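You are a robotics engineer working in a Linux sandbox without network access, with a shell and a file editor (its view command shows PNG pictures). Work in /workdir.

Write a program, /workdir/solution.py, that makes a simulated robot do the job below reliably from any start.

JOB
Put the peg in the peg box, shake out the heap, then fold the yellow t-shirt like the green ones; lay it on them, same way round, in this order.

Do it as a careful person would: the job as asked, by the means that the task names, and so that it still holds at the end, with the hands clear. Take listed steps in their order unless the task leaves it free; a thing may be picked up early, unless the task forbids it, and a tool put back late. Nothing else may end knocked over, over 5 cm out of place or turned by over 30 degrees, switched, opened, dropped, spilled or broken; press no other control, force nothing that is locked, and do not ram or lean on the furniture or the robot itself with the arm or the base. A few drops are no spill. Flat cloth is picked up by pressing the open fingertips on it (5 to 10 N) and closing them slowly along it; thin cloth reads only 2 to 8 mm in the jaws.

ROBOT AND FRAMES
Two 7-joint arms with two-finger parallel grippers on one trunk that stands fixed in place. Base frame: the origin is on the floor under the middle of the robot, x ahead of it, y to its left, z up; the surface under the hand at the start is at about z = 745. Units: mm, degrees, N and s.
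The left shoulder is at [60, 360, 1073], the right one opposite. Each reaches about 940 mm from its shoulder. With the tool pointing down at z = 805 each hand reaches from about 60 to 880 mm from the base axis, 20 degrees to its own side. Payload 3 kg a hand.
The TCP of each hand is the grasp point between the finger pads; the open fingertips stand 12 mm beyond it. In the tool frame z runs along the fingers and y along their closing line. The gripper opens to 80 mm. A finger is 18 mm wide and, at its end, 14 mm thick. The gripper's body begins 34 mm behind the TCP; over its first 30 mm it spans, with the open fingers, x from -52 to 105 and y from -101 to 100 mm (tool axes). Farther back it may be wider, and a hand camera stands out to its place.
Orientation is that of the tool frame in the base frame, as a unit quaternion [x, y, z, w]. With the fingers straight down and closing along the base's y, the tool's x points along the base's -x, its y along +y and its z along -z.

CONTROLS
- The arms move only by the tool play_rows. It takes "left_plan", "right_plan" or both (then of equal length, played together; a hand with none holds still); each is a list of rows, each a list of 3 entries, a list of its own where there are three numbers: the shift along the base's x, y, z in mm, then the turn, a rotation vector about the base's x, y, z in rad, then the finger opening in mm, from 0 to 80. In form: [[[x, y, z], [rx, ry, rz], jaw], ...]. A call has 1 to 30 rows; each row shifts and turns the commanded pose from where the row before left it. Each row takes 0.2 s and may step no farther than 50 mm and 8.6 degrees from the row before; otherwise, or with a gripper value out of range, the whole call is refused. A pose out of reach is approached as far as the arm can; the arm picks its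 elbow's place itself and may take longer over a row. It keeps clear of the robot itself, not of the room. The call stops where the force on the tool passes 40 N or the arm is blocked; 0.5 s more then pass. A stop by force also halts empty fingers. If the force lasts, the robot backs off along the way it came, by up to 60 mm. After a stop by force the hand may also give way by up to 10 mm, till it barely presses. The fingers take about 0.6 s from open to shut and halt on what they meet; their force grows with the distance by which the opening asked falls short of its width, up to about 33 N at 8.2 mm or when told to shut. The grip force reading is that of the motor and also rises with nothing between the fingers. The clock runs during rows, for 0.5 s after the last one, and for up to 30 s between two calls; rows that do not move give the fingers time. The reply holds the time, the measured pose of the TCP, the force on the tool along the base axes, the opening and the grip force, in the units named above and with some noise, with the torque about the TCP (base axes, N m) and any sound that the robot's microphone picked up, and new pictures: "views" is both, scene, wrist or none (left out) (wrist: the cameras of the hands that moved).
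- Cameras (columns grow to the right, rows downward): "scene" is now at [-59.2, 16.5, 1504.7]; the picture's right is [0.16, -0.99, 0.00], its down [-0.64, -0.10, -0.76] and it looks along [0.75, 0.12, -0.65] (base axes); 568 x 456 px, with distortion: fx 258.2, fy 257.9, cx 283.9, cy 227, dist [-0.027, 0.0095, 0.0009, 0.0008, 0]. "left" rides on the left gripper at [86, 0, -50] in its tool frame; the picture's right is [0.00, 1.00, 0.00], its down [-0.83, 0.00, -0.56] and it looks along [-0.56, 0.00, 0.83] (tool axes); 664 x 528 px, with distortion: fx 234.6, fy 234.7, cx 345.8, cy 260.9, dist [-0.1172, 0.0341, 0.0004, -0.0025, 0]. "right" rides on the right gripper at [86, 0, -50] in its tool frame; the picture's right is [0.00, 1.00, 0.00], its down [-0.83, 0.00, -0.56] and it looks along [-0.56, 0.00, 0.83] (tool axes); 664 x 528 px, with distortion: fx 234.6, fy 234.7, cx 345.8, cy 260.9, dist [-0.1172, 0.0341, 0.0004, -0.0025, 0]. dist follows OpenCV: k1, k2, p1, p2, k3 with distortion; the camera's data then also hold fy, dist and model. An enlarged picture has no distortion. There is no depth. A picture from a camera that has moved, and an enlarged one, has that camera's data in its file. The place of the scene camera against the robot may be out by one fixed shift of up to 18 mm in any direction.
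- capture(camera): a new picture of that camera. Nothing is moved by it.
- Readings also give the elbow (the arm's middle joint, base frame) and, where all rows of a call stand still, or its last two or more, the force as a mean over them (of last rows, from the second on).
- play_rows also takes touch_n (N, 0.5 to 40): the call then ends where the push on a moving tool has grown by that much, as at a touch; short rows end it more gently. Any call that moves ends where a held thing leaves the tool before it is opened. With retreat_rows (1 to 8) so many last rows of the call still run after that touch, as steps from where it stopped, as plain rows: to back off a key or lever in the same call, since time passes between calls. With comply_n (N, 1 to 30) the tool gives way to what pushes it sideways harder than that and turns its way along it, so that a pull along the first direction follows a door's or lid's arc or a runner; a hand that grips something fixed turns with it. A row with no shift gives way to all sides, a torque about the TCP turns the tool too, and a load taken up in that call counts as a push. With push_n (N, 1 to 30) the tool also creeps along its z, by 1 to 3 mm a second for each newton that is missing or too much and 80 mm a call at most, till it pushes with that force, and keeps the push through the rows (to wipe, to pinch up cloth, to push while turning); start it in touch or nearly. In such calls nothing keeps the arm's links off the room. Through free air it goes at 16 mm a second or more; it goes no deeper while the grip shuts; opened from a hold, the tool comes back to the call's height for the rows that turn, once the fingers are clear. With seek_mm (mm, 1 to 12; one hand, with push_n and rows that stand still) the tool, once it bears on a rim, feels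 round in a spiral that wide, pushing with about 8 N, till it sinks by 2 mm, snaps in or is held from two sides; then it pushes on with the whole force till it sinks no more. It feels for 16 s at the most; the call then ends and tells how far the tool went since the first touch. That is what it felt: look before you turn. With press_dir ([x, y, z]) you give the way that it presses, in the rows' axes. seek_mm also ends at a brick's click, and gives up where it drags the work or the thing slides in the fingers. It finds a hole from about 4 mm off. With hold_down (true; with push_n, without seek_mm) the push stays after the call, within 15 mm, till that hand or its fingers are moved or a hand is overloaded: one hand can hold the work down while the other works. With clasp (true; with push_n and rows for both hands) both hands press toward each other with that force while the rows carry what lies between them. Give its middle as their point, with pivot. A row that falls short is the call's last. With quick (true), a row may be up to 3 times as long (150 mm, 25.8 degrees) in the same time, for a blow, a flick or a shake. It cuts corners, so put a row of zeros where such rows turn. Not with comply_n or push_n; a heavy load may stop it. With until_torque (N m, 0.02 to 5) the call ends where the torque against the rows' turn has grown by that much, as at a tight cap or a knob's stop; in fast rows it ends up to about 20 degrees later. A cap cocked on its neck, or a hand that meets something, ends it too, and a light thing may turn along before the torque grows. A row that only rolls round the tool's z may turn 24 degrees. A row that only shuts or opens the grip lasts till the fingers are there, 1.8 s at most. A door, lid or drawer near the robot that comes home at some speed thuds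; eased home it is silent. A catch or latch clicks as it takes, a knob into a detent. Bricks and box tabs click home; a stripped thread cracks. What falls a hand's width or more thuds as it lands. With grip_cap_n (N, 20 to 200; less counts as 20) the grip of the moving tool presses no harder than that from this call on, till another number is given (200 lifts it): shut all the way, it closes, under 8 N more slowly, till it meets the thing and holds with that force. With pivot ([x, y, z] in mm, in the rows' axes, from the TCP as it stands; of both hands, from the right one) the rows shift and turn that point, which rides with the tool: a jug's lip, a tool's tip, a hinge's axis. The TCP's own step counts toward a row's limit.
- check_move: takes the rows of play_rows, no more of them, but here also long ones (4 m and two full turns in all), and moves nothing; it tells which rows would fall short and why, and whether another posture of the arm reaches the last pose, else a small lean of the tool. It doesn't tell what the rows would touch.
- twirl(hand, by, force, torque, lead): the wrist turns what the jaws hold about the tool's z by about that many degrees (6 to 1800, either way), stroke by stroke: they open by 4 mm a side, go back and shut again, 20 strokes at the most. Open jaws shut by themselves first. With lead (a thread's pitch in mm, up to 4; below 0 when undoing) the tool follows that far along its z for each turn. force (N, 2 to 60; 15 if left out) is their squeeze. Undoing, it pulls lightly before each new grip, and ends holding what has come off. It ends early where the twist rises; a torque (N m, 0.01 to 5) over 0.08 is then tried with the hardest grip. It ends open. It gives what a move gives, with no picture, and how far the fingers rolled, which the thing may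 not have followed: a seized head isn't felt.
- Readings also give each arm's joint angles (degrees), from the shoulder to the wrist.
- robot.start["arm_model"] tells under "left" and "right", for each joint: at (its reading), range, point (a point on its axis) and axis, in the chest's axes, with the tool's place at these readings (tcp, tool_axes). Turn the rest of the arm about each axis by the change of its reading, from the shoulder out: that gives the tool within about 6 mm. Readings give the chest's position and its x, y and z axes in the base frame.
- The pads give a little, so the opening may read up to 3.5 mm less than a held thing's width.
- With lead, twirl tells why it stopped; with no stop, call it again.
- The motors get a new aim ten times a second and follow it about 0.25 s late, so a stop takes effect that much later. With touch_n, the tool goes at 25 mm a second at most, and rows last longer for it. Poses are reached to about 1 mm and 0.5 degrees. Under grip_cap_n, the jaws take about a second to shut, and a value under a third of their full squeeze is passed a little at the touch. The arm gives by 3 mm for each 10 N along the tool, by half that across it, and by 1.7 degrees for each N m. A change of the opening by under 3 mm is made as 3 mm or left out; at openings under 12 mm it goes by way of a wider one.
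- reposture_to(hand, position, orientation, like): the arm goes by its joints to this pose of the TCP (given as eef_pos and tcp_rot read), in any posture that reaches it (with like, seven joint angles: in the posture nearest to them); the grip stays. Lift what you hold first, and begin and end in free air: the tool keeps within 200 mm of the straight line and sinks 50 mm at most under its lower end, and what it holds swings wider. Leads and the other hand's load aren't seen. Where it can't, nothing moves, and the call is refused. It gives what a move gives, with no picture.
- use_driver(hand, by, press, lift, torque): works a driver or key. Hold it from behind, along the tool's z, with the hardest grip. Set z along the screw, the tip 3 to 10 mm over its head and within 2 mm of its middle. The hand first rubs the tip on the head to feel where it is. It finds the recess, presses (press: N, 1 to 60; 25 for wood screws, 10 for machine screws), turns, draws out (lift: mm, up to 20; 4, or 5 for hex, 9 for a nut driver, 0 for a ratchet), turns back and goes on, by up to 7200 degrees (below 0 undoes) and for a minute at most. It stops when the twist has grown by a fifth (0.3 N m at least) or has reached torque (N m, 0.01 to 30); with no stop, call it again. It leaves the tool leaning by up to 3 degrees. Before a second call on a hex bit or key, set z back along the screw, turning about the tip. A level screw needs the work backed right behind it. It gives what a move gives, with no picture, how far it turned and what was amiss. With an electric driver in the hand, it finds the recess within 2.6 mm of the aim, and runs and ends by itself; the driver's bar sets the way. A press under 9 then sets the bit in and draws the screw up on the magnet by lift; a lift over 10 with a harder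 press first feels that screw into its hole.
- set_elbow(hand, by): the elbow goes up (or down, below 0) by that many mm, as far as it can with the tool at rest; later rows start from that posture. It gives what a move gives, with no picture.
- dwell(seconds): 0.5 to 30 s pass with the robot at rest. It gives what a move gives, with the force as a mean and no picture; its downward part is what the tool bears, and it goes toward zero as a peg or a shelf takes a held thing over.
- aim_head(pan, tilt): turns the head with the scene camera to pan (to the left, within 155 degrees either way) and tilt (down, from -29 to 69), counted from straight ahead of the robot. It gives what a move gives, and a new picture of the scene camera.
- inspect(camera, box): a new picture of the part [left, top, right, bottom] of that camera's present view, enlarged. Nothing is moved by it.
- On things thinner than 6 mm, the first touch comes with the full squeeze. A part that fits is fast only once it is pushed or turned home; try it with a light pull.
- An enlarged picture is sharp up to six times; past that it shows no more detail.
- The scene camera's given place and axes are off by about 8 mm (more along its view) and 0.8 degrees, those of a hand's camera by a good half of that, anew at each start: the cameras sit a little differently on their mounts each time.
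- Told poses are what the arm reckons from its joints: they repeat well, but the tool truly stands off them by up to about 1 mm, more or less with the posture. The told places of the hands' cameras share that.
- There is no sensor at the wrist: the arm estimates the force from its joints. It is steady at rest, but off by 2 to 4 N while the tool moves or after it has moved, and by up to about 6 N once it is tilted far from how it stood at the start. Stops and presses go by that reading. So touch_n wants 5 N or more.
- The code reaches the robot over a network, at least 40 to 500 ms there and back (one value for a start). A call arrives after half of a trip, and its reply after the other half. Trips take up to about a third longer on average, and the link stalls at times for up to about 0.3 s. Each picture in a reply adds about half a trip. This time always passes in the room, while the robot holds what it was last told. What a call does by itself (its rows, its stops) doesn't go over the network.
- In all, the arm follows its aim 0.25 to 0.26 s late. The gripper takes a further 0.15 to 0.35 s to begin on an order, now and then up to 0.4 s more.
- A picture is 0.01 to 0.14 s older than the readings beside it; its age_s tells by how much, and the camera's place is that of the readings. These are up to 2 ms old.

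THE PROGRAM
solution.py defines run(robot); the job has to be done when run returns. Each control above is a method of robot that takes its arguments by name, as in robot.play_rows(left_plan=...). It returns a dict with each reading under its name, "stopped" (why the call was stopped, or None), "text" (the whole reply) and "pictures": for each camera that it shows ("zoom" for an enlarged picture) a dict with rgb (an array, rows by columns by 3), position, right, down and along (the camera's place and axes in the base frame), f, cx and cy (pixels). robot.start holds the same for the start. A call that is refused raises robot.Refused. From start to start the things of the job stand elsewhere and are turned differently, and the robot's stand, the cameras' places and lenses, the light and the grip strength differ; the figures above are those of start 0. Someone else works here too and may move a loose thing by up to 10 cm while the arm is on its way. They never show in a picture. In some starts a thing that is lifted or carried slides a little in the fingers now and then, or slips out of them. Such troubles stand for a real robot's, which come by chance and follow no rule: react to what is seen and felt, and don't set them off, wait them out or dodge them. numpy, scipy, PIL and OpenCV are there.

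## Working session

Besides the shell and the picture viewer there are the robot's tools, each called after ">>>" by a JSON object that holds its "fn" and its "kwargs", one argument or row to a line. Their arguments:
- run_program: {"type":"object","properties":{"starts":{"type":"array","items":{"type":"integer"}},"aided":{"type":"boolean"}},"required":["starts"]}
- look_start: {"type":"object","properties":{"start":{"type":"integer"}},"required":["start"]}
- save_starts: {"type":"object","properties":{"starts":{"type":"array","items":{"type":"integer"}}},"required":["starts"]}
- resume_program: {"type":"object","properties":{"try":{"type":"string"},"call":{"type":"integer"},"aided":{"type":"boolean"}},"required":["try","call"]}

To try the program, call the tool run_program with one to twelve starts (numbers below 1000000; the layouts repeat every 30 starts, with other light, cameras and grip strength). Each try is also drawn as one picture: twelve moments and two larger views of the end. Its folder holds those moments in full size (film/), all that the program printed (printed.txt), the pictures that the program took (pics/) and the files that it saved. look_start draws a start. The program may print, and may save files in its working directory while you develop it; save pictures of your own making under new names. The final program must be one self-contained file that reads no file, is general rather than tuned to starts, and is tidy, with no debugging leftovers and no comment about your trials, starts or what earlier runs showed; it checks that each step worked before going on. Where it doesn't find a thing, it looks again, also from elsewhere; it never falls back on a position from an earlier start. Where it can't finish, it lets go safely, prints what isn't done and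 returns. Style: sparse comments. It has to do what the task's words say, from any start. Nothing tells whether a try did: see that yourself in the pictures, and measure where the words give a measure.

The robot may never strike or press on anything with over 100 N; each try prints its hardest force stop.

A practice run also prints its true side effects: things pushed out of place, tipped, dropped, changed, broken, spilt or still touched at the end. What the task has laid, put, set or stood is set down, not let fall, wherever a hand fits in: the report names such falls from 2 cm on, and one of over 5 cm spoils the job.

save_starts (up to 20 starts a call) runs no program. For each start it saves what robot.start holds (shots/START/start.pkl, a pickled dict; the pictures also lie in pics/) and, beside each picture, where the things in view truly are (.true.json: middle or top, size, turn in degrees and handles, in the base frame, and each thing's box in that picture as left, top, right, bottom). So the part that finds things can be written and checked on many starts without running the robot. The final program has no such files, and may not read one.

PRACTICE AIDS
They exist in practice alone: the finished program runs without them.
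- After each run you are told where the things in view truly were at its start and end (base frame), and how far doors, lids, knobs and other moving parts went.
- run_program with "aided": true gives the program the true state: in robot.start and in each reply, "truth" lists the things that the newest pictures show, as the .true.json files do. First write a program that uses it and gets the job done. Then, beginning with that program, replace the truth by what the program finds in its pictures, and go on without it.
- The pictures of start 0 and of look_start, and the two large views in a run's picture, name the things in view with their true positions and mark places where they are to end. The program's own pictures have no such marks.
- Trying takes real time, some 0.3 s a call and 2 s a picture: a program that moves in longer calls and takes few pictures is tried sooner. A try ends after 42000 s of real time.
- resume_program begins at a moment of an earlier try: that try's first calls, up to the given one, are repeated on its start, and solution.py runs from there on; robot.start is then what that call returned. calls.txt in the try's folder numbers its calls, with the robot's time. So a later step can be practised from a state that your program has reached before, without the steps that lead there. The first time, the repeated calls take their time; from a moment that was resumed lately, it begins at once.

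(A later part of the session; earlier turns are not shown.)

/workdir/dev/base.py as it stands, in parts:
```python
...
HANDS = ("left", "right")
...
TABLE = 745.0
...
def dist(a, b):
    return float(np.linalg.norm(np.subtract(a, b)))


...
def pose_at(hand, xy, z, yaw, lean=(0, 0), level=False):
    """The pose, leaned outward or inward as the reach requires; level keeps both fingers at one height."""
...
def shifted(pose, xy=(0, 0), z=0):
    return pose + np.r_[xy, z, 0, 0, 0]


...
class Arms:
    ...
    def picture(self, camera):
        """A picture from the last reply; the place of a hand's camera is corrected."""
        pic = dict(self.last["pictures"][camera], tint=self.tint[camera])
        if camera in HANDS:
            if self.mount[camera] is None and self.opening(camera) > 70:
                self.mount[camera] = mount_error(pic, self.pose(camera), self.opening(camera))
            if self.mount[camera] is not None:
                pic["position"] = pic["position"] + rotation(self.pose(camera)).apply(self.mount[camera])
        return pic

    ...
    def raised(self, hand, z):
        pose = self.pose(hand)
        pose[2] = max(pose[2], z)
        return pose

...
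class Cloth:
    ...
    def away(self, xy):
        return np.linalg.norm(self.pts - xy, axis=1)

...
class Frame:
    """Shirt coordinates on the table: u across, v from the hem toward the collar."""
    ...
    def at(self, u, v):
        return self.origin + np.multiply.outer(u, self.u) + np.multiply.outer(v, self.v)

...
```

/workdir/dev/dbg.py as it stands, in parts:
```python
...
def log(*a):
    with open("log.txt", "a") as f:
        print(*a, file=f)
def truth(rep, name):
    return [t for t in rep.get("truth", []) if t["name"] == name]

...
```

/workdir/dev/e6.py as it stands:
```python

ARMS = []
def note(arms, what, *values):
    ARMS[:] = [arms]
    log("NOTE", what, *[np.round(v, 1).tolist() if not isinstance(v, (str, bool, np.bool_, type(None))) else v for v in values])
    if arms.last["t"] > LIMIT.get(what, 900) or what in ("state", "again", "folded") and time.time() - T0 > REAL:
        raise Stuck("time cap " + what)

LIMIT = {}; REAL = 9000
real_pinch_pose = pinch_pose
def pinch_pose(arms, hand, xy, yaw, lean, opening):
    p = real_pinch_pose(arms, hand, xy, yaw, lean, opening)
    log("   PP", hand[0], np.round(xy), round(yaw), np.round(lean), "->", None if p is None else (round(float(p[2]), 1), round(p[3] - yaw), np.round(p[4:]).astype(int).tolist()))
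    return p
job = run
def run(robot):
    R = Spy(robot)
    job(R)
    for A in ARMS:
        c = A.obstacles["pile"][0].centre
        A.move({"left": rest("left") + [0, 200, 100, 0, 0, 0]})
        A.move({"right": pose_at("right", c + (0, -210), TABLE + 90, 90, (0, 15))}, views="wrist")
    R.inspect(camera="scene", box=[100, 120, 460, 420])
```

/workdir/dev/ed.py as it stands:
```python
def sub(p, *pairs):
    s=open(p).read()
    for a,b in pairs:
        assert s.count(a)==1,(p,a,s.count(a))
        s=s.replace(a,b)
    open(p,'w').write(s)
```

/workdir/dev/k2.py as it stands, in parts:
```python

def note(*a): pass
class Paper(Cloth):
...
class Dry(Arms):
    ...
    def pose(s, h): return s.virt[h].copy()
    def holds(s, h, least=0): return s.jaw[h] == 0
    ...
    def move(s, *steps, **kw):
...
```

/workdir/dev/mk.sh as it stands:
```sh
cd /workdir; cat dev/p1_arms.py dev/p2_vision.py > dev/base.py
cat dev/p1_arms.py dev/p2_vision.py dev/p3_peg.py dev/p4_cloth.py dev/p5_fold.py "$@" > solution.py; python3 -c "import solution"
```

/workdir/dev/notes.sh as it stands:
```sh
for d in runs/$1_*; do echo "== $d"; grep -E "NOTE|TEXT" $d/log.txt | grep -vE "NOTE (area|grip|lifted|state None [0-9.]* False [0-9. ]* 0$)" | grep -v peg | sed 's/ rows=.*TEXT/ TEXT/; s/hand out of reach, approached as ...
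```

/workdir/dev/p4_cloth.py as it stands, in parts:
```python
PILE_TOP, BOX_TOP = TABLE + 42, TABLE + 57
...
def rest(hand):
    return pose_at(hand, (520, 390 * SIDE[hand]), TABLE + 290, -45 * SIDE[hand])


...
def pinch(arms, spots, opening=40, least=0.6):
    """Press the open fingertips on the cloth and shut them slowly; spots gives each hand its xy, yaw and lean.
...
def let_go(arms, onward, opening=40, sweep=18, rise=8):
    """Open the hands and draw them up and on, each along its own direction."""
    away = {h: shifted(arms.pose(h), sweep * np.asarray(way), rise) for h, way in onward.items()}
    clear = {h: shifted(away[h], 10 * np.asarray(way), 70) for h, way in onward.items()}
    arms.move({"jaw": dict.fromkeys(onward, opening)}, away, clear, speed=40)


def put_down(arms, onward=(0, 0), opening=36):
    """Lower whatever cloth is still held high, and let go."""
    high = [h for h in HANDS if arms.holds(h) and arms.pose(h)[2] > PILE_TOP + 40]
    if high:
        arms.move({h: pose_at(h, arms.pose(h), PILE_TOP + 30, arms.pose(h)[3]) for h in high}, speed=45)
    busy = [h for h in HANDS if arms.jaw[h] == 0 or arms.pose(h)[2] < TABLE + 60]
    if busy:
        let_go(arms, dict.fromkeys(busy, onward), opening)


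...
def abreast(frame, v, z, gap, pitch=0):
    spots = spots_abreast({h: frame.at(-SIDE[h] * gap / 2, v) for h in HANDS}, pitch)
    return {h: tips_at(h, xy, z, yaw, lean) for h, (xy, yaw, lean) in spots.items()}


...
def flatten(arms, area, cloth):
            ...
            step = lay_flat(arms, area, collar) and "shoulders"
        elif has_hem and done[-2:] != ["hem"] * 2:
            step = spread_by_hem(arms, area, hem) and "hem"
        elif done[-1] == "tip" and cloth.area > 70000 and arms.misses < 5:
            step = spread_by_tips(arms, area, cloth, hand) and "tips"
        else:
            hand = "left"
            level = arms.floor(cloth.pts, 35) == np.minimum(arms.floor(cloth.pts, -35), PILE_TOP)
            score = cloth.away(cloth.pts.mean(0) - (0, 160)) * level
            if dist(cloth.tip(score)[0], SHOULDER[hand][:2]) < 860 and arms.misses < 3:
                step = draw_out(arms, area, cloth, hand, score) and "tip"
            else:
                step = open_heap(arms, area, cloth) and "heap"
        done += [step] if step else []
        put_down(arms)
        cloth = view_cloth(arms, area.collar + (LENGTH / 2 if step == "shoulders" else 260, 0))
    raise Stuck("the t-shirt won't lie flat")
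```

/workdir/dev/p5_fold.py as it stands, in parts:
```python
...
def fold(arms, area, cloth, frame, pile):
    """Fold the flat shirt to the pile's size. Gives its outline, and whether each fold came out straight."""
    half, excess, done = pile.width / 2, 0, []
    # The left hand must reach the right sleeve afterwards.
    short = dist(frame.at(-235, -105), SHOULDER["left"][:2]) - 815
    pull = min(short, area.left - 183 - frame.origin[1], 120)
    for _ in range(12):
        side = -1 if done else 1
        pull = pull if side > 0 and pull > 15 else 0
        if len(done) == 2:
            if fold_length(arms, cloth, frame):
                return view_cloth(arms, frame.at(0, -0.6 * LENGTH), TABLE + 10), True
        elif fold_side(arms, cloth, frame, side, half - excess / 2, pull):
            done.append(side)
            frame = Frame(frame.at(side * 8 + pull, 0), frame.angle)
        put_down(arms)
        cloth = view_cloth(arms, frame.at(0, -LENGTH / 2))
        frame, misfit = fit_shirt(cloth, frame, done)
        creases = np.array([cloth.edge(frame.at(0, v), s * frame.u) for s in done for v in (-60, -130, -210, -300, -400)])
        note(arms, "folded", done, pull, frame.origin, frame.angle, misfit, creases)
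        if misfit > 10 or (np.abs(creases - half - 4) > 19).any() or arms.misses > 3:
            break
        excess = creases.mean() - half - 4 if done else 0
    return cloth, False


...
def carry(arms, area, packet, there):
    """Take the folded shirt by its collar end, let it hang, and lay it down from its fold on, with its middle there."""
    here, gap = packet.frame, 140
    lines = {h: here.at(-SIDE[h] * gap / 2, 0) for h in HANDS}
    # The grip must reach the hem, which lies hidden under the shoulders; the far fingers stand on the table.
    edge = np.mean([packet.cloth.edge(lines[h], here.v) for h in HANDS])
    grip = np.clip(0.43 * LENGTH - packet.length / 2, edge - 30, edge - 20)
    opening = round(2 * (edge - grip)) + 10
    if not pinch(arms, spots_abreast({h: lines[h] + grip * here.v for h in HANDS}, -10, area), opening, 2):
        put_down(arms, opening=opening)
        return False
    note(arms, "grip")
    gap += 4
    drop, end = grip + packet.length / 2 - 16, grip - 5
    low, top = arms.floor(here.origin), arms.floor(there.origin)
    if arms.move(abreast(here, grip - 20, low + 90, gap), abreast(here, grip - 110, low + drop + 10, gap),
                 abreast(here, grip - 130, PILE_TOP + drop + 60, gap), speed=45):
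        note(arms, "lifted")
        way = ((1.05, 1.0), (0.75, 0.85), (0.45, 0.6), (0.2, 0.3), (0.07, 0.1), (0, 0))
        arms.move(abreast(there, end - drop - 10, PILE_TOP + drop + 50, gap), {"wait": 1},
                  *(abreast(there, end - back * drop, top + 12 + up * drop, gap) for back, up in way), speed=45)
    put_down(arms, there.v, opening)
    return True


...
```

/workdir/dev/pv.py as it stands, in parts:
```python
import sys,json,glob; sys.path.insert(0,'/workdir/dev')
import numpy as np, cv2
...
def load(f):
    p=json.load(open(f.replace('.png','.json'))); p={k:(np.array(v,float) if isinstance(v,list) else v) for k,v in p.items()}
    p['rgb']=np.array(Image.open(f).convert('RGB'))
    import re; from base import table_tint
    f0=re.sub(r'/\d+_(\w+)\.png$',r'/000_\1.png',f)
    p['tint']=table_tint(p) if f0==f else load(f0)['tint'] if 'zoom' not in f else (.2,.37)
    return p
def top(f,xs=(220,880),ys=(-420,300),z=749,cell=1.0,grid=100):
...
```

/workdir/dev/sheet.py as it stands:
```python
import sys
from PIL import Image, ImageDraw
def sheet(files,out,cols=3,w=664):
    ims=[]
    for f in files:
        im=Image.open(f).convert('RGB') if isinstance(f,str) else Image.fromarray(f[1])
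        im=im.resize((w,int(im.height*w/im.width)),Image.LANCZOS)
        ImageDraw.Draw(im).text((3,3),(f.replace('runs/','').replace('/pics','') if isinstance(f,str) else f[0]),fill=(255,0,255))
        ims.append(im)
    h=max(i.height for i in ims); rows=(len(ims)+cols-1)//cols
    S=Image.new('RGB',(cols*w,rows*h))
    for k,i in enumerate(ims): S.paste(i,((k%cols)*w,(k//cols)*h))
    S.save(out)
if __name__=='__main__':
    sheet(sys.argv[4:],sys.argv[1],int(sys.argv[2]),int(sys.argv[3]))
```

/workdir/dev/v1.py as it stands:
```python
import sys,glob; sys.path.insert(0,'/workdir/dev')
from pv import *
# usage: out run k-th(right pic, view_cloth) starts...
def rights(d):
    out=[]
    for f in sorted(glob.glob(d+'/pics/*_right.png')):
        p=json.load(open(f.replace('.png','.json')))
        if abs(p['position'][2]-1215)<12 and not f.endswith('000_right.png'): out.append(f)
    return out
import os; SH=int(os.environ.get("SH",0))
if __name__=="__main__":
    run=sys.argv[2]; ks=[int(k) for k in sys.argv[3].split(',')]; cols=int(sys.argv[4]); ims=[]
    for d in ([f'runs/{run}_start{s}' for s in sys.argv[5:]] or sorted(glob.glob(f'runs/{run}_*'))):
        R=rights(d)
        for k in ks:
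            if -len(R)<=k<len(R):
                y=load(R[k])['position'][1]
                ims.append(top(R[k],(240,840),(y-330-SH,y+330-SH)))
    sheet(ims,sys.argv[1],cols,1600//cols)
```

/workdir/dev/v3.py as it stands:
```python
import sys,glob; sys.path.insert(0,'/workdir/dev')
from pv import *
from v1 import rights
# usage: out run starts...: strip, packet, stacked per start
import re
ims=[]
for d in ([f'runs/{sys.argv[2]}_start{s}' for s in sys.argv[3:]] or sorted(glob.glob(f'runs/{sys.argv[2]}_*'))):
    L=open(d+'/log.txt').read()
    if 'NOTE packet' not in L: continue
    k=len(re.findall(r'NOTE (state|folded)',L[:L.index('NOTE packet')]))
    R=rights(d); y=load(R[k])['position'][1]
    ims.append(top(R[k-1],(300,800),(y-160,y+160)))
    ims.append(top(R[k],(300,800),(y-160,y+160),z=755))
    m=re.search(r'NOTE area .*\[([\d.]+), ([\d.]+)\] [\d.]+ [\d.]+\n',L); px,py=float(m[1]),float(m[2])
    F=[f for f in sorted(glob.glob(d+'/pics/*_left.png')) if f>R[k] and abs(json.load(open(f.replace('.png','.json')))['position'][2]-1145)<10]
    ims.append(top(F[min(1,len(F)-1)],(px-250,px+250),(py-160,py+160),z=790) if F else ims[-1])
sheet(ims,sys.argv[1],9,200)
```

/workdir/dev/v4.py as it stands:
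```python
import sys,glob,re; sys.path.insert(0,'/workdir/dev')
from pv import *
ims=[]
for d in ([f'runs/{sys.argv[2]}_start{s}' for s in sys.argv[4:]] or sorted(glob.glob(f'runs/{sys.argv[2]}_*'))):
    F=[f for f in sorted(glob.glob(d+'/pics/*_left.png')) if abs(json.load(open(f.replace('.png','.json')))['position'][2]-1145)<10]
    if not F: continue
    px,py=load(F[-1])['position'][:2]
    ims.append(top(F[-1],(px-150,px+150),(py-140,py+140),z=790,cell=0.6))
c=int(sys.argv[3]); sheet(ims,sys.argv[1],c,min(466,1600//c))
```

```bash
cd /workdir; sh dev/notes.sh 026 | grep -v "^state\|^flat"; for d in runs/026_*; do echo $d $(grep -B3 -m1 'NOTE packet' $d/log.txt | grep '^      T' | tail -1 | sed 's/.*size//') $(grep '^      T' $d/log.txt | tail -1 | sed 's/.*size//'); done; python3 dev/v4.py out/a.png 026 4; python3 dev/v3.py out/b.png 026
```

```text
== runs/026_start216
folded [1] 0 [319.6 -118] 182.4 5.2 [95 92 93 93 91]
folded [1 -1] 0 [322.6 -116.5] 179.5 5 [92 93 94 94 93 94 92 91 93 96]
hem 82.8 340.2 353.2
packet [580.3 -121.6] -0.9 184.4 218.7 2.2 True
stacked [0.5 1.3] 1.5 189.1 215 3.2 [10 5.6 1.6 0.4]
bare 0
== runs/026_start218
folded [1] 0 [320.3 -53.4] 180.7 3.3 [97 95 94 97 95]
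folded [1 -1] 0 [324 -40.4] 176.9 4.1 [91 89 89 90 94 82 86 93 95 96]
#54 +4492 t=197.7 [fold/fold_length/lift_shoulders/pinch]   TEXT ['stopped in row 5 (right hand): the held thing left the tool; the commanded pose is now the measured one']
hem 48.6 374.4 370.4
packet [609.6 -64.1] -2.5 188.7 215.2 3 True
stacked [2.2 -0.1] 0.5 192.6 217 2.4 [9.3 6.2 -1.1 2.3]
bare 0
== runs/026_start221
folded [1] 0 [323 -75] 181.9 4.9 [101 101 104 97 92]
folded [1 -1] 0 [325.5 -71.5] 179.9 5.1 [94 94 98 97 91 97 95 97 94 94]
hem 56 367 367
packet [602.2 -77.1] 0.2 194.4 218.6 4.2 True
stacked [1.4 -0.9] -0 203.9 211.7 3 [15.5 13.2 -3.8 -1.1]
bare 0
== runs/026_start222
folded [1] 0 [320.4 -54.3] 181.4 2.5 [104 98 97 96 97]
folded [1 -1] 0 [324.3 -51.1] 178.9 3.8 [98 93 93 93 96 95 94 94 97 95]
hem 47.4 375.6 373.6
packet [611.4 -59.6] -0.5 190.2 216.7 4.6 True
stacked [-2.7 -1.9] -3 201.4 220 4 [16 18 1 7]
bare 0
== runs/026_start223
folded [1] 0 [320.6 -68.3] 181.9 4.4 [99 98 99 99 97]
folded [1 -1] 0 [325.8 -59.4] 178.9 3.3 [88 89 93 92 92 89 88 90 94 95]
hem 53.5 369.5 375.5
packet [604.3 -67.4] -1.8 183.3 216.8 2.4 True
stacked [-4.8 2.2] -2.6 187.4 215.1 3.1 [-0 15.2 -1.1 -0.1]
bare 0
== runs/026_start226
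folded [1] 0 [319.8 -71.5] 181.7 2.9 [99 96 97 96 97]
folded [1 -1] 0 [323.6 -70.1] 179.5 3.8 [96 93 96 96 97 93 94 93 99 100]
#54 +3879 t=184.1 [fold/fold_length/lift_shoulders/pinch]   TEXT ['stopped in row 5 (right hand): the held thing left the tool; the commanded pose is now the measured one']
hem 55 368 367
packet [611.8 -81.4] 0.7 193.3 226.4 3.3 True
stacked [-7.7 -6] -0.7 198.9 214.9 2.9 [2 19.1 -8.2 6.8]
bare 416
== runs/026_start227
folded [1] 0 [321.9 -73.8] 181.8 3.8 [100 96 95 96 95]
folded [1 -1] 0 [324.5 -70.2] 179.6 3.9 [94 91 93 91 92 93 91 90 92 93]
hem 55.2 367.8 373.8
packet [609.9 -79] 1 182.4 219.1 2.9 True
stacked [-1.6 -2.7] 1.5 191.4 215 2.9 [7 9 -2 4]
bare 0
== runs/026_start228
folded [1] 0 [321.3 -55.8] 181.4 4.3 [93 92 94 98 95]
folded [1 -1] 0 [324.7 -59.9] 179.2 4.8 [95 95 97 98 97 98 96 97 99 98]
hem 51.2 371.8 375.8
packet [608.7 -67.3] -0.4 191.8 222.6 2.1 True
stacked [3.2 -5.8] 2.5 194.8 210.5 1.1 [14.3 6 -8.3 5.4]
bare 40
== runs/026_start229
folded [1] 0 [322.1 -74.9] 181.8 4.6 [105 102 99 96 93]
folded [1 -1] 0 [328.2 -55.8] 177.2 4.5 [91 91 91 89 90 90 90 91 92 85]
hem 60.6 362.4 364.4
packet [598.3 -68.6] -2.6 181.1 218.7 2 True
stacked [1.6 -1.5] 1.4 186.3 219 2.2 [7.2 2 -1.8 3.4]
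bare 0
== runs/026_start231
folded [1] 0 [321 -81.9] 183.9 4 [111 104 100 96 89]
folded [1 -1] 0 [323.1 -74.2] 180.6 3.8 [99 93 93 92 87 96 93 92 93 90]
#54 +4224 t=188.4 [fold/fold_length/lift_shoulders/pinch]   TEXT ['stopped in row 5 (right hand): the held thing left the tool; the commanded pose is now the measured one']
hem 52 371 369
packet [607.2 -77.7] 3.2 183.4 219.2 7.2 True
stacked [-0.5 -4.1] 0.1 191.6 222.3 4.7 [9.4 7.4 -0.9 8.7]
bare 0
== runs/026_start232
folded [1] 0 [316.6 -71.7] 181.7 3.1 [91 89 88 89 88]
folded [1 -1] 0 [319 -74.2] 179.2 4 [88 87 88 93 95 89 88 88 95 96]
hem 53.9 369.1 370.1
packet [609.5 -87.9] 0.2 186 218.9 3.4 True
stacked [-3.3 1.9] -0.7 187 214.9 4.7 [1.4 8.1 0.5 2]
bare 0
== runs/026_start233
folded [1] 0 [322.8 -116.4] 182.2 3.5 [93 91 90 90 88]
folded [1 -1] 0 [327.2 -113.6] 178.9 3.6 [91 91 92 93 94 90 89 93 96 93]
hem 88.4 334.6 340.6
packet [587.6 -129.3] 2.3 186.6 223.7 3.9 True
stacked [-4.9 -1.4] -0.5 192.8 213.9 5.2 [2.1 16.9 -3 3.3]
bare 0
runs/026_start216 [197, 181, 192, 176]{'top_z': 785.0, 'lies_open': 0.27} [197, 185, 193, 175]{'top_z': 821.0, 'lies_open': 0.27}
runs/026_start218 [185, 188, 191, 189]{'top_z': 790.0, 'lies_open': 0.27} [200, 188, 187, 193]{'top_z': 821.0, 'lies_open': 0.28}
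runs/026_start221 [197, 188, 184, 200]{'top_z': 783.0, 'lies_open': 0.27} [198, 199, 196, 179]{'top_z': 818.0, 'lies_open': 0.28}
runs/026_start222 [194, 187, 201, 191]{'top_z': 779.0, 'lies_open': 0.28} [189, 196, 198, 190]{'top_z': 820.0, 'lies_open': 0.28}
runs/026_start223 [184, 196, 187, 191]{'top_z': 782.0, 'lies_open': 0.26} [187, 190, 174, 198]{'top_z': 824.0, 'lies_open': 0.27}
runs/026_start226 [200, 192, 206, 183]{'top_z': 776.0, 'lies_open': 0.29} [197, 183, 194, 194]{'top_z': 819.0, 'lies_open': 0.28}
runs/026_start227 [198, 180, 184, 190]{'top_z': 784.0, 'lies_open': 0.27} [202, 186, 191, 177]{'top_z': 822.0, 'lies_open': 0.27}
runs/026_start228 [200, 190, 198, 174]{'top_z': 782.0, 'lies_open': 0.28} [195, 193, 193, 174]{'top_z': 822.0, 'lies_open': 0.28}
runs/026_start229 [174, 204, 171, 192]{'top_z': 786.0, 'lies_open': 0.26} [203, 183, 197, 163]{'top_z': 820.0, 'lies_open': 0.27}
runs/026_start231 [187, 180, 190, 179]{'top_z': 783.0, 'lies_open': 0.27} [183, 186, 195, 189]{'top_z': 821.0, 'lies_open': 0.27}
runs/026_start232 [200, 171, 181, 184]{'top_z': 784.0, 'lies_open': 0.27} [192, 174, 180, 186]{'top_z': 824.0, 'lies_open': 0.27}
runs/026_start233 [207, 190, 196, 165]{'top_z': 783.0, 'lies_open': 0.27} [197, 194, 194, 172]{'top_z': 823.0, 'lies_open': 0.27}
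```

View /workdir/out/a.png

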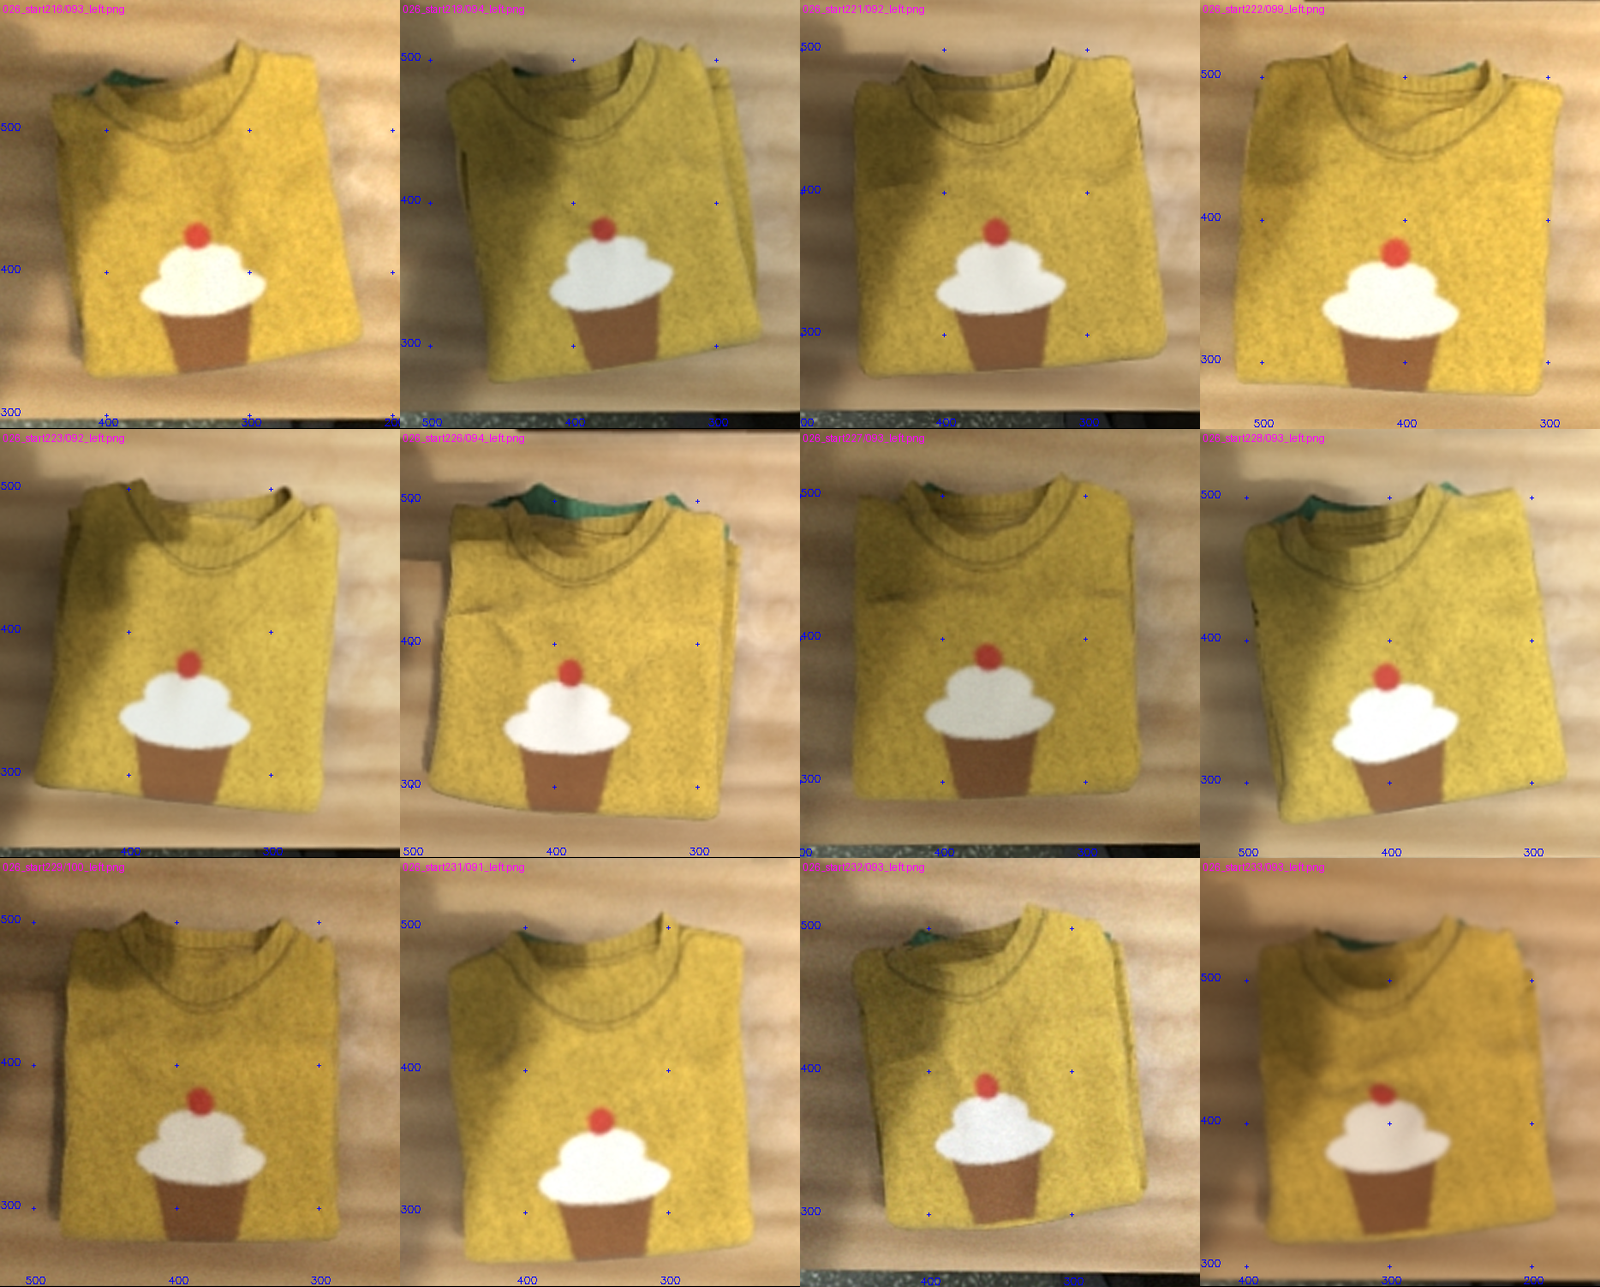

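```bash
cd /workdir; cat > dev/v6.py <<'E'
import sys,glob,re; sys.path.insert(0,'/workdir/dev')
from pv import *
import base as B
from scipy.spatial.transform import Rotation as Rot
T={216:((447,336,-84),(459,345,-86)),221:((388,362,-86),(401,369,-89)),222:((407,408,-93),(417,408,-95)),226:((407,366,-94),(417,365,-97))}
ims=[]
for s,G in T.items():
    d=f'runs/026_start{s}'
    F=[f for f in sorted(glob.glob(d+'/pics/*_left.png')) if abs(json.load(open(f.replace('.png','.json')))['position'][2]-1145)<10]
    for f,z in ((F[-2],780),(F[-1],795)):
        px,py=G[0][:2]; xs=(px-150,px+150); ys=(py-140,py+140)
        n,im=top(f,xs,ys,z=z,cell=0.6)
        for (x,y,a),col in zip(G,((255,0,0),(0,0,255))):
            q=B.Frame((x,y),a+90).at(np.array([-1,1,1,-1])*94.5,np.array([-1,-1,1,1])*114.5)
            cv2.polylines(im,[np.c_[(ys[1]-q[:,1])/.6,(xs[1]-q[:,0])/.6].astype(np.int32)],True,col,1)
        ims.append((n,im))
    f=sorted(glob.glob(d+'/pics/*_right.png'))[-1]
    ims.append((f,cv2.resize(load(f)['rgb'][0:400,130:560],(466,500))))
sheet(ims,'out/a.png',6,310)
E
python3 dev/v6.py; grep -h "NOTE area" runs/026_*/log.txt
```

```text
NOTE area 280.0 160.0 [590.0, -200.0] [315.0, -118.0] [444.7, 334.7] 181.4 221.8
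NOTE area 232.0 256.0 [590.0, -102.0] [315, -55] [395.8, 380.3] 180.9 222.0
NOTE area 228.0 208.0 [590.0, -150.0] [315.0, -70.0] [387.0, 361.8] 181.7 222.2
NOTE area 228.0 254.0 [590.0, -101.0] [315, -55] [404.4, 406.2] 181.0 221.9
NOTE area 236.0 212.0 [590.0, -148.0] [315.0, -66.0] [394.6, 350.5] 179.5 221.0
NOTE area 228.0 208.0 [590.0, -152.0] [315.0, -70.0] [404.5, 369.3] 182.5 223.9
NOTE area 232.0 208.0 [590.0, -152.0] [315.0, -70.0] [397.0, 362.0] 178.0 220.0
NOTE area 228.0 258.0 [590.0, -99.0] [315, -55] [400.0, 392.9] 181.5 221.9
NOTE area 232.0 206.0 [590.0, -149.0] [315.0, -72.0] [397.2, 384.9] 180.2 221.1
NOTE area 238.9 208.0 [590.0, -150.0] [315.0, -70.0] [400.7, 347.3] 180.5 220.7
NOTE area 236.0 208.0 [590.0, -152.0] [315.0, -70.0] [401.2, 351.2] 180.7 219.4
NOTE area 276.0 164.0 [590.0, -196.0] [315.0, -114.0] [439.0, 293.7] 181.1 222.9
```

View /workdir/out/a.png

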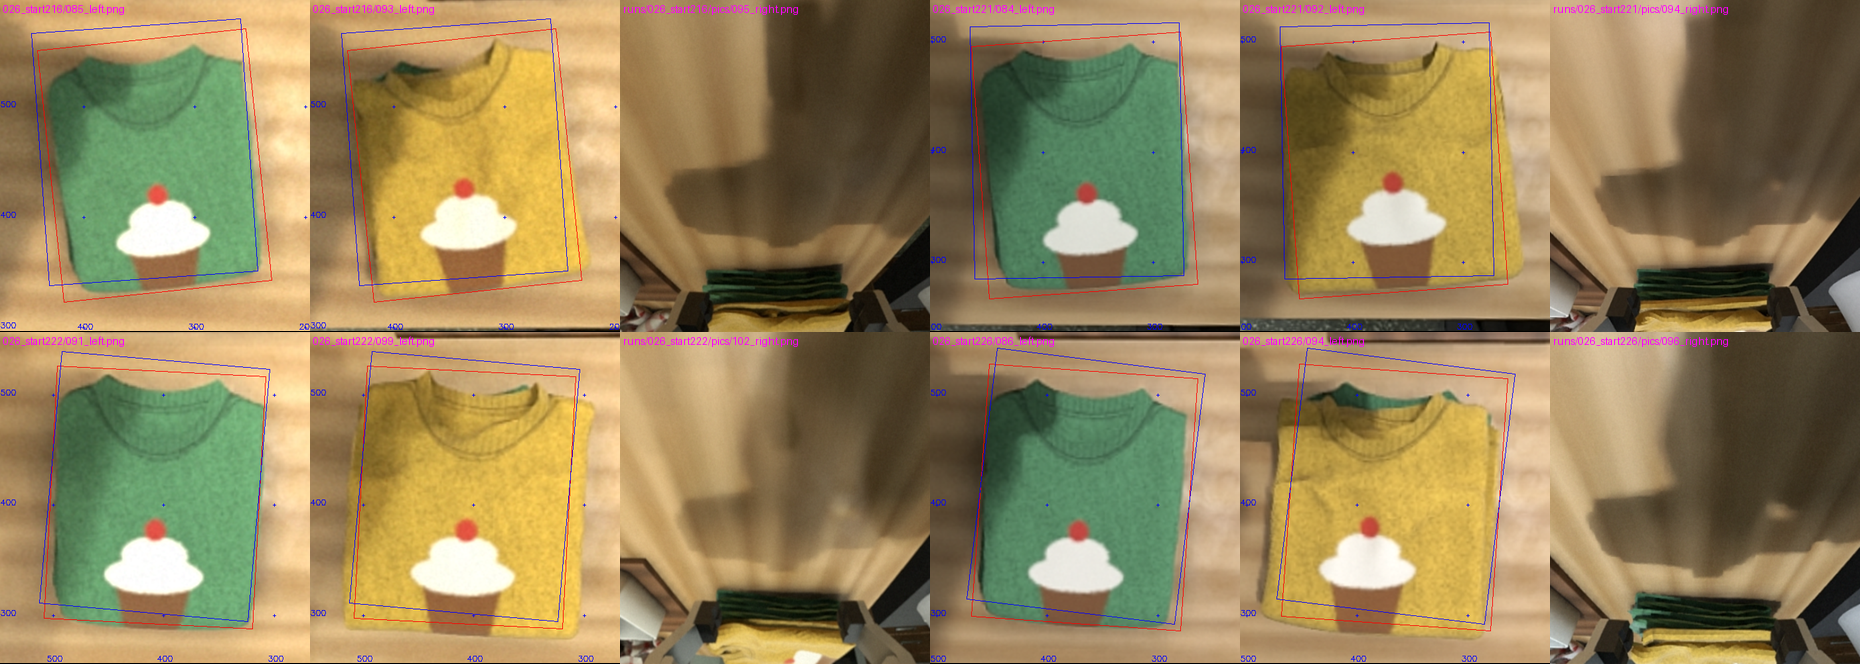

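```bash
cd /workdir/dev; mkdir -p keep026; cp p[1-5]_*.py keep026/; cat > /tmp/e.py <<'E'
from ed import sub
sub('p4_cloth.py',
('''    """Lower whatever cloth is still held high, and let go."""
    high = [h for h in HANDS if arms.holds(h) and arms.pose(h)[2] > PILE_TOP + 40]
    if high:
        arms.move({h: pose_at(h, arms.pose(h), PILE_TOP + 30, arms.pose(h)[3]) for h in high}, speed=45)
''','''    """Lower whatever cloth is still held high, well clear of the table's edge, and let go."""
    high = {h: arms.pose(h) for h in HANDS if arms.holds(h) and arms.pose(h)[2] > PILE_TOP + 40}
    if high:
        arms.move({h: pose_at(h, (max(p[0], 470), p[1]), PILE_TOP + 30, p[3]) for h, p in high.items()}, speed=45)
'''),
('''            score = cloth.away(cloth.pts.mean(0) - (0, 160)) * level
''','''            score = cloth.away(cloth.pts.mean(0) - (0, 160)) * level * (x > area.near + 25)
'''))
sub('p5_fold.py',
('half, excess, done = pile.width / 2, 0, []','half, excess, done = pile.width / 2 - 3, 0, []'),
('''    if arms.move(abreast(here, grip - 20, low + 90, gap), abreast(here, grip - 110, low + drop + 10, gap),
                 abreast(here, grip - 130, PILE_TOP + drop + 60, gap), speed=45):
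        note(arms, "lifted")
        way = ((1.05, 1.0), (0.75, 0.85), (0.45, 0.6), (0.2, 0.3), (0.07, 0.1), (0, 0))
        arms.move(abreast(there, end - drop - 10, PILE_TOP + drop + 50, gap), {"wait": 1},
                  *(abreast(there, end - back * drop, top + 12 + up * drop, gap) for back, up in way), speed=45)
''','''    hanging = abreast(here, grip - 130, PILE_TOP + drop + 60, gap)
    if arms.move(abreast(here, grip - 20, low + 90, gap), abreast(here, grip - 110, low + drop + 10, gap), hanging, speed=45):
        note(arms, "lifted")
        way = ((1.05, 1.0), (0.75, 0.85), (0.45, 0.6), (0.2, 0.3), (0.07, 0.1), (0, 0))
        way = [abreast(there, end - back * drop, top + 12 + up * drop, gap, TUNE["pitch"] * (1 - up)) for back, up in way]
        if arms.move(abreast(there, end - drop - 10, PILE_TOP + drop + 50, gap), {"wait": 1}, *way, speed=45):
            let_go(arms, dict.fromkeys(HANDS, there.v), 32, TUNE["sweep"], 4)
        elif min(arms.pose(h)[2] for h in HANDS) > top + 80:
            arms.move(hanging, speed=45)
'''))
E
PYTHONPATH=. python3 /tmp/e.py; cat > e7.py <<'E'

TUNE = {}
PILES = {0: (444, 469), 1: (448, 397), 3: (436, 304), 4: (389, 461), 5: (442, 209), 7: (370, 338), 9: (407, 143), 10: (412, 355), 20: (405, 186), 24: (377, 277), 27: (509, 277), 28: (398, 294)}
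# function, n-th call in it, share of its rows, hand
FAULT = {0: ("fold_length", 1, 0.8, "left"), 9: ("fold_length", 1, 0.5, "right"), 27: ("fold_length", 2, 0.3, "right"),
         1: ("carry", 2, 0.7, "left"), 5: ("carry", 2, 0.87, "right"), 7: ("carry", 1, 0.9, "right"),
         3: ("fold_side", 1, 0.45, "left"), 20: ("fold_side", 4, 0.45, "right"),
         4: ("lay_flat", 1, 0.8, "left"), 10: ("lift_shoulders", 1, 1.0, "right"), 24: ("offset",), 28: ("pile",)}
class Faulty:
    def __init__(s, robot, fault):
        s.r, s.fault, s.count, s.start, s.Refused = robot, fault, 0, robot.start, robot.Refused
    def __getattr__(s, name):
        return getattr(s.r, name)
    def play_rows(s, **kw):
        who = [f.name for f in traceback.extract_stack() if f.name not in ("move", "play", "call", "play_rows")][-1]
        if who == s.fault[0]:
            s.count += 1
            if s.count == s.fault[1]:
                plans = {k: v[:max(1, round(len(v) * s.fault[2]))] for k, v in kw.items() if "plan" in k}
                s.r.play_rows(**{**kw, **plans})
                key = s.fault[3] + "_plan"
                s.r.play_rows(**{key: [[[0, 0, 0], [0, 0, 0], 80]] * 3})
                rep = dict(s.r.play_rows(**{key: [[[0, 0, 8], [0, 0, 0], 0], [[0, 0, 0], [0, 0, 0], 0], [[0, 0, 0], [0, 0, 0], 0]]}, views="wrist"))
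                rep["stopped"] = "the held thing left the tool"; rep["text"] += "\nFAULT left the tool"
                return rep
        return s.r.play_rows(**kw)
run6, real_carry = run, carry
def carry(arms, area, packet, there):
    kind = TUNE.pop("fault", None)
    if kind == "offset":
        there = Frame(there.at(35, 0), there.angle)
    if kind == "pile":
        there = Frame(there.at(-20, 0), there.angle)
        done = real_carry(arms, area, packet, there)
        arms.move({"right": arms.raised("right", TABLE + 200)}, {"right": rest("right")})
        if pinch(arms, {"left": (there.at(-60, 80), -90, (0, 0))}):
            arms.move({"left": shifted(arms.pose("left"), (-60, -50), 120)}, {"left": shifted(arms.pose("left"), (-130, -110), 35)}, speed=45)
        let_go(arms, {"left": (0, 0)})
        return done
    return real_carry(arms, area, packet, there)
def run(robot):
    global REAL
    REAL = 12000
    c = truth(robot.start, "folded green t-shirt")
    c = max(c, key=lambda t: t["centre"][2])["centre"][:2]
    k = min(PILES, key=lambda k: dist(PILES[k], c)); i = sorted(PILES).index(k)
    TUNE.update(fault=FAULT[k][0], pitch=10 * (i % 2), sweep=(40, 40, 22, 22)[i % 4]); log("NOTE tune", k, TUNE)
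    run6(Faulty(robot, FAULT[k]))
E
sed -i '/for A in ARMS:/,/views="wrist")/d' e6.py; cd ..; sh dev/mk.sh dev/dbg.py dev/e6.py dev/e7.py; tail -8 dev/e6.py; sh dev/lg.sh runs/026_start233/log.txt | grep -o "\[[a-z_/]*\(fold_side\|fold_length\|carry\|lay_flat\|lift_shoulders\)\].*rows=[0-9]*"; sed -i 's/^def note(\*a): pass/def note(*a): pass\nTUNE = dict(pitch=10, sweep=40)/' dev/k2.py; sh dev/mk.sh dev/dbg.py dev/k2.py
```

```text
    p = real_pinch_pose(arms, hand, xy, yaw, lean, opening)
    log("   PP", hand[0], np.round(xy), round(yaw), np.round(lean), "->", None if p is None else (round(float(p[2]), 1), round(p[3] - yaw), np.round(p[4:]).astype(int).tolist()))
    return p
job = run
def run(robot):
    R = Spy(robot)
    job(R)
    R.inspect(camera="scene", box=[100, 120, 460, 420])
[do_job/flatten/lay_flat] rows=13
[do_job/flatten/lay_flat] rows=20
[do_job/fold/fold_side] rows=10
[do_job/fold/fold_side] rows=14
[do_job/fold/fold_side] rows=7
[do_job/fold/fold_side] rows=12
[do_job/fold/fold_length/lift_shoulders] rows=3
[do_job/fold/fold_length] V rows=7
[do_job/fold/fold_length] rows=7
[do_job/stack/carry] rows=8
[do_job/stack/carry] rows=21
```

>>> {"fn": "run_program", "kwargs": {
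  "starts": [0],
  "aided": true
}}

```text
start 0: the program ran to its end; ended at 69 s after 82 calls; force stops 0; side effects: none; picture: runs/027_start0/film.png
truly, at the start (base frame, mm): peg middle [657.0, 488.0, 763.0], turned 9.0 degrees; peg pot top [685.0, 367.0, 759.0], turned -90.0 degrees; yellow t-shirt middle [844.0, -253.0, 777.0], its own corners (two of the hem, then the upper outer ends) [[767.0, -232.0, 746.0], [839.0, -248.0, 746.0], [859.0, -363.0, 746.0], [817.0, -163.0, 746.0]], the middle of its top edge [916.0, -302.0, 750.0], 20% lying open; peg box middle [685.0, 367.0, 777.0], turned -90.0 degrees; small board middle [685.0, 415.0, 750.0], turned -90.0 degrees; folded green t-shirt middle [444.0, 469.0, 776.0], turned -80.0 degrees; folded green t-shirt middle [455.0, 481.0, 755.0], turned -82.0 degrees
truly, at the end (base frame, mm): peg middle [657.0, 488.0, 763.0], turned 9.0 degrees; peg pot top [685.0, 367.0, 759.0], turned -90.0 degrees; yellow t-shirt middle [844.0, -253.0, 777.0], its own corners (two of the hem, then the upper outer ends) [[767.0, -232.0, 746.0], [839.0, -248.0, 746.0], [859.0, -363.0, 746.0], [817.0, -163.0, 746.0]], the middle of its top edge [916.0, -302.0, 750.0], 20% lying open; folded green t-shirt middle [444.0, 469.0, 776.0], turned -80.0 degrees; folded green t-shirt middle [455.0, 481.0, 755.0], turned -82.0 degrees; peg box middle [685.0, 367.0, 777.0], turned -90.0 degrees; small board middle [685.0, 415.0, 750.0], turned -90.0 degrees
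```

```bash
cd /workdir; cat $(ls -d runs/*_start0 | tail -1)/log.txt | cut -c1-250 | grep -v " ok$"; cat dev/p3_peg.py
```

```text
POSTURE [2.7, -12.5, -6.2, 138.2, -1.6, 54.1, -47.6] [20.3, 18.6, 4.8, 81.2, 5.7, 95.6, 25.2]
carry 0 444 469 10 -55 n 15 FAIL 14 [[541, 559, 817, -80, 10, 2], [563, 410, 823, 100, 29, 45]] ['would fall short: row 14, 15 (row 14: the arm is stretched', 'reaches the last pose)']
POSTURE [-13.2, -12.5, 9.2, 138.0, 2.6, 54.4, -50.7] [18.5, 18.4, 7.0, 81.5, 5.0, 95.4, 25.1]
POSTURE [6.0, -12.4, -9.6, 137.9, -2.4, 54.6, -46.7] [-1.1, 21.1, 31.8, 81.0, -2.7, 95.7, 30.3]
POSTURE [-11.8, -12.5, 7.8, 138.1, 2.1, 54.3, -50.2] [-1.1, 21.1, 31.7, 81.0, -2.7, 95.7, 30.2]
def survey(arms, near):
    """Look for peg and box from above, first at the given spot and then round it."""
    for shift in ((0, 0), (-90, 60), (40, -120), (0, 160), (-160, -160)):
        pic = arms.look("left", np.add(near, shift), 330, first=[{"left": arms.raised("left", TABLE + 120), "speed": 40}])
        peg, box = find_peg(pic), find_box(pic)
        if peg and box:
            return peg, box
    raise Stuck("the peg or its box can't be seen")


def in_box(peg, box):
    u, v = Frame(box.centre, heading(box.axis)).local(peg.centre)
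    return abs(u) < box.width / 2 - 12 and abs(v) < box.length / 2 - 20


def pick_peg(arms, peg, box, wary):
    yaw = easy_yaw("left", peg.centre, heading(peg.axis))
    for _ in range(4):
        aim, yaw = peg.centre, nearest(heading(peg.axis), yaw, 180)
        arms.move({"left": pose_at("left", aim, TABLE + 105, yaw), "jaw": {"left": 38}}, {"wait": 1}, views="wrist")
        peg = find_peg(arms.picture("left"))
        if peg is None:
            return False
        if dist(peg.centre, aim) < 10 and abs(nearest(heading(peg.axis) - yaw, 0, 180)) < 10:
            break
    aim, yaw = peg.centre, nearest(heading(peg.axis), yaw, 180)
    lean = 14 * unit(box.centre - aim) * wary
    if not arms.move({"left": pose_at("left", aim, TABLE + 72, yaw, lean)}, speed=40):
        return False
    arms.move({"left": pose_at("left", aim, TABLE + TIP + 2, yaw, lean)}, speed=10, touch_n=7)
    grip = arms.pose("left") + [0, 0, 4 * bool(arms.last["stopped"]), 0, 0, 0]
    arms.move({"left": grip}, {"wait": 1}, {"jaw": {"left": 0}}, grip_cap_n=20)
    arms.move({"left": pose_at("left", aim, TABLE + 100, yaw, lean)}, speed=30)
    return arms.opening("left") > 5


def place_peg(arms, box):
    """Set the peg down askew, where the fingers have the most room."""
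    held = arms.pose("left")
    yaw = min((easy_yaw("left", box.centre, heading(box.axis) + s) for s in (42, -42)), key=lambda a: abs(a - held[3]))
    box = find_box(arms.look("left", box.centre, 240, yaw)) or find_box(arms.look("left", box.centre, 380))
    if box is None:
        raise Stuck("the peg box can't be seen")
    yaw = min((nearest(heading(box.axis) + s, yaw, 180) for s in (42, -42)), key=lambda a: abs(a - yaw))
    if arms.opening("left") > 5 and arms.move({"left": pose_at("left", box.centre, TABLE + 90, yaw)}, speed=40):
        arms.move({"left": pose_at("left", box.centre, TABLE + 18, yaw)}, speed=10, touch_n=6)
        if arms.pose("left")[2] < TABLE + 62:
            arms.move({"left": arms.pose("left") + [0, 0, 2, 0, 0, 0]}, {"jaw": {"left": arms.opening("left") + 10}})
            arms.move({"left": arms.raised("left", TABLE + 120)}, speed=40)
        else:
            return False
    return True


def stow_peg(arms, near):
    for attempt in range(6):
        peg, box = survey(arms, near)
        if in_box(peg, box):
            arms.move({"left": shifted(arms.pose("left"), z=10), "jaw": {"left": 80}}, grip_cap_n=200, views="wrist")
            return box
        near = (peg.centre + box.centre) / 2
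        if pick_peg(arms, peg, box, wary=attempt % 2):
            if not any(place_peg(arms, box) for _ in range(3)):
                break
    raise Stuck("the peg won't go into its box")
```

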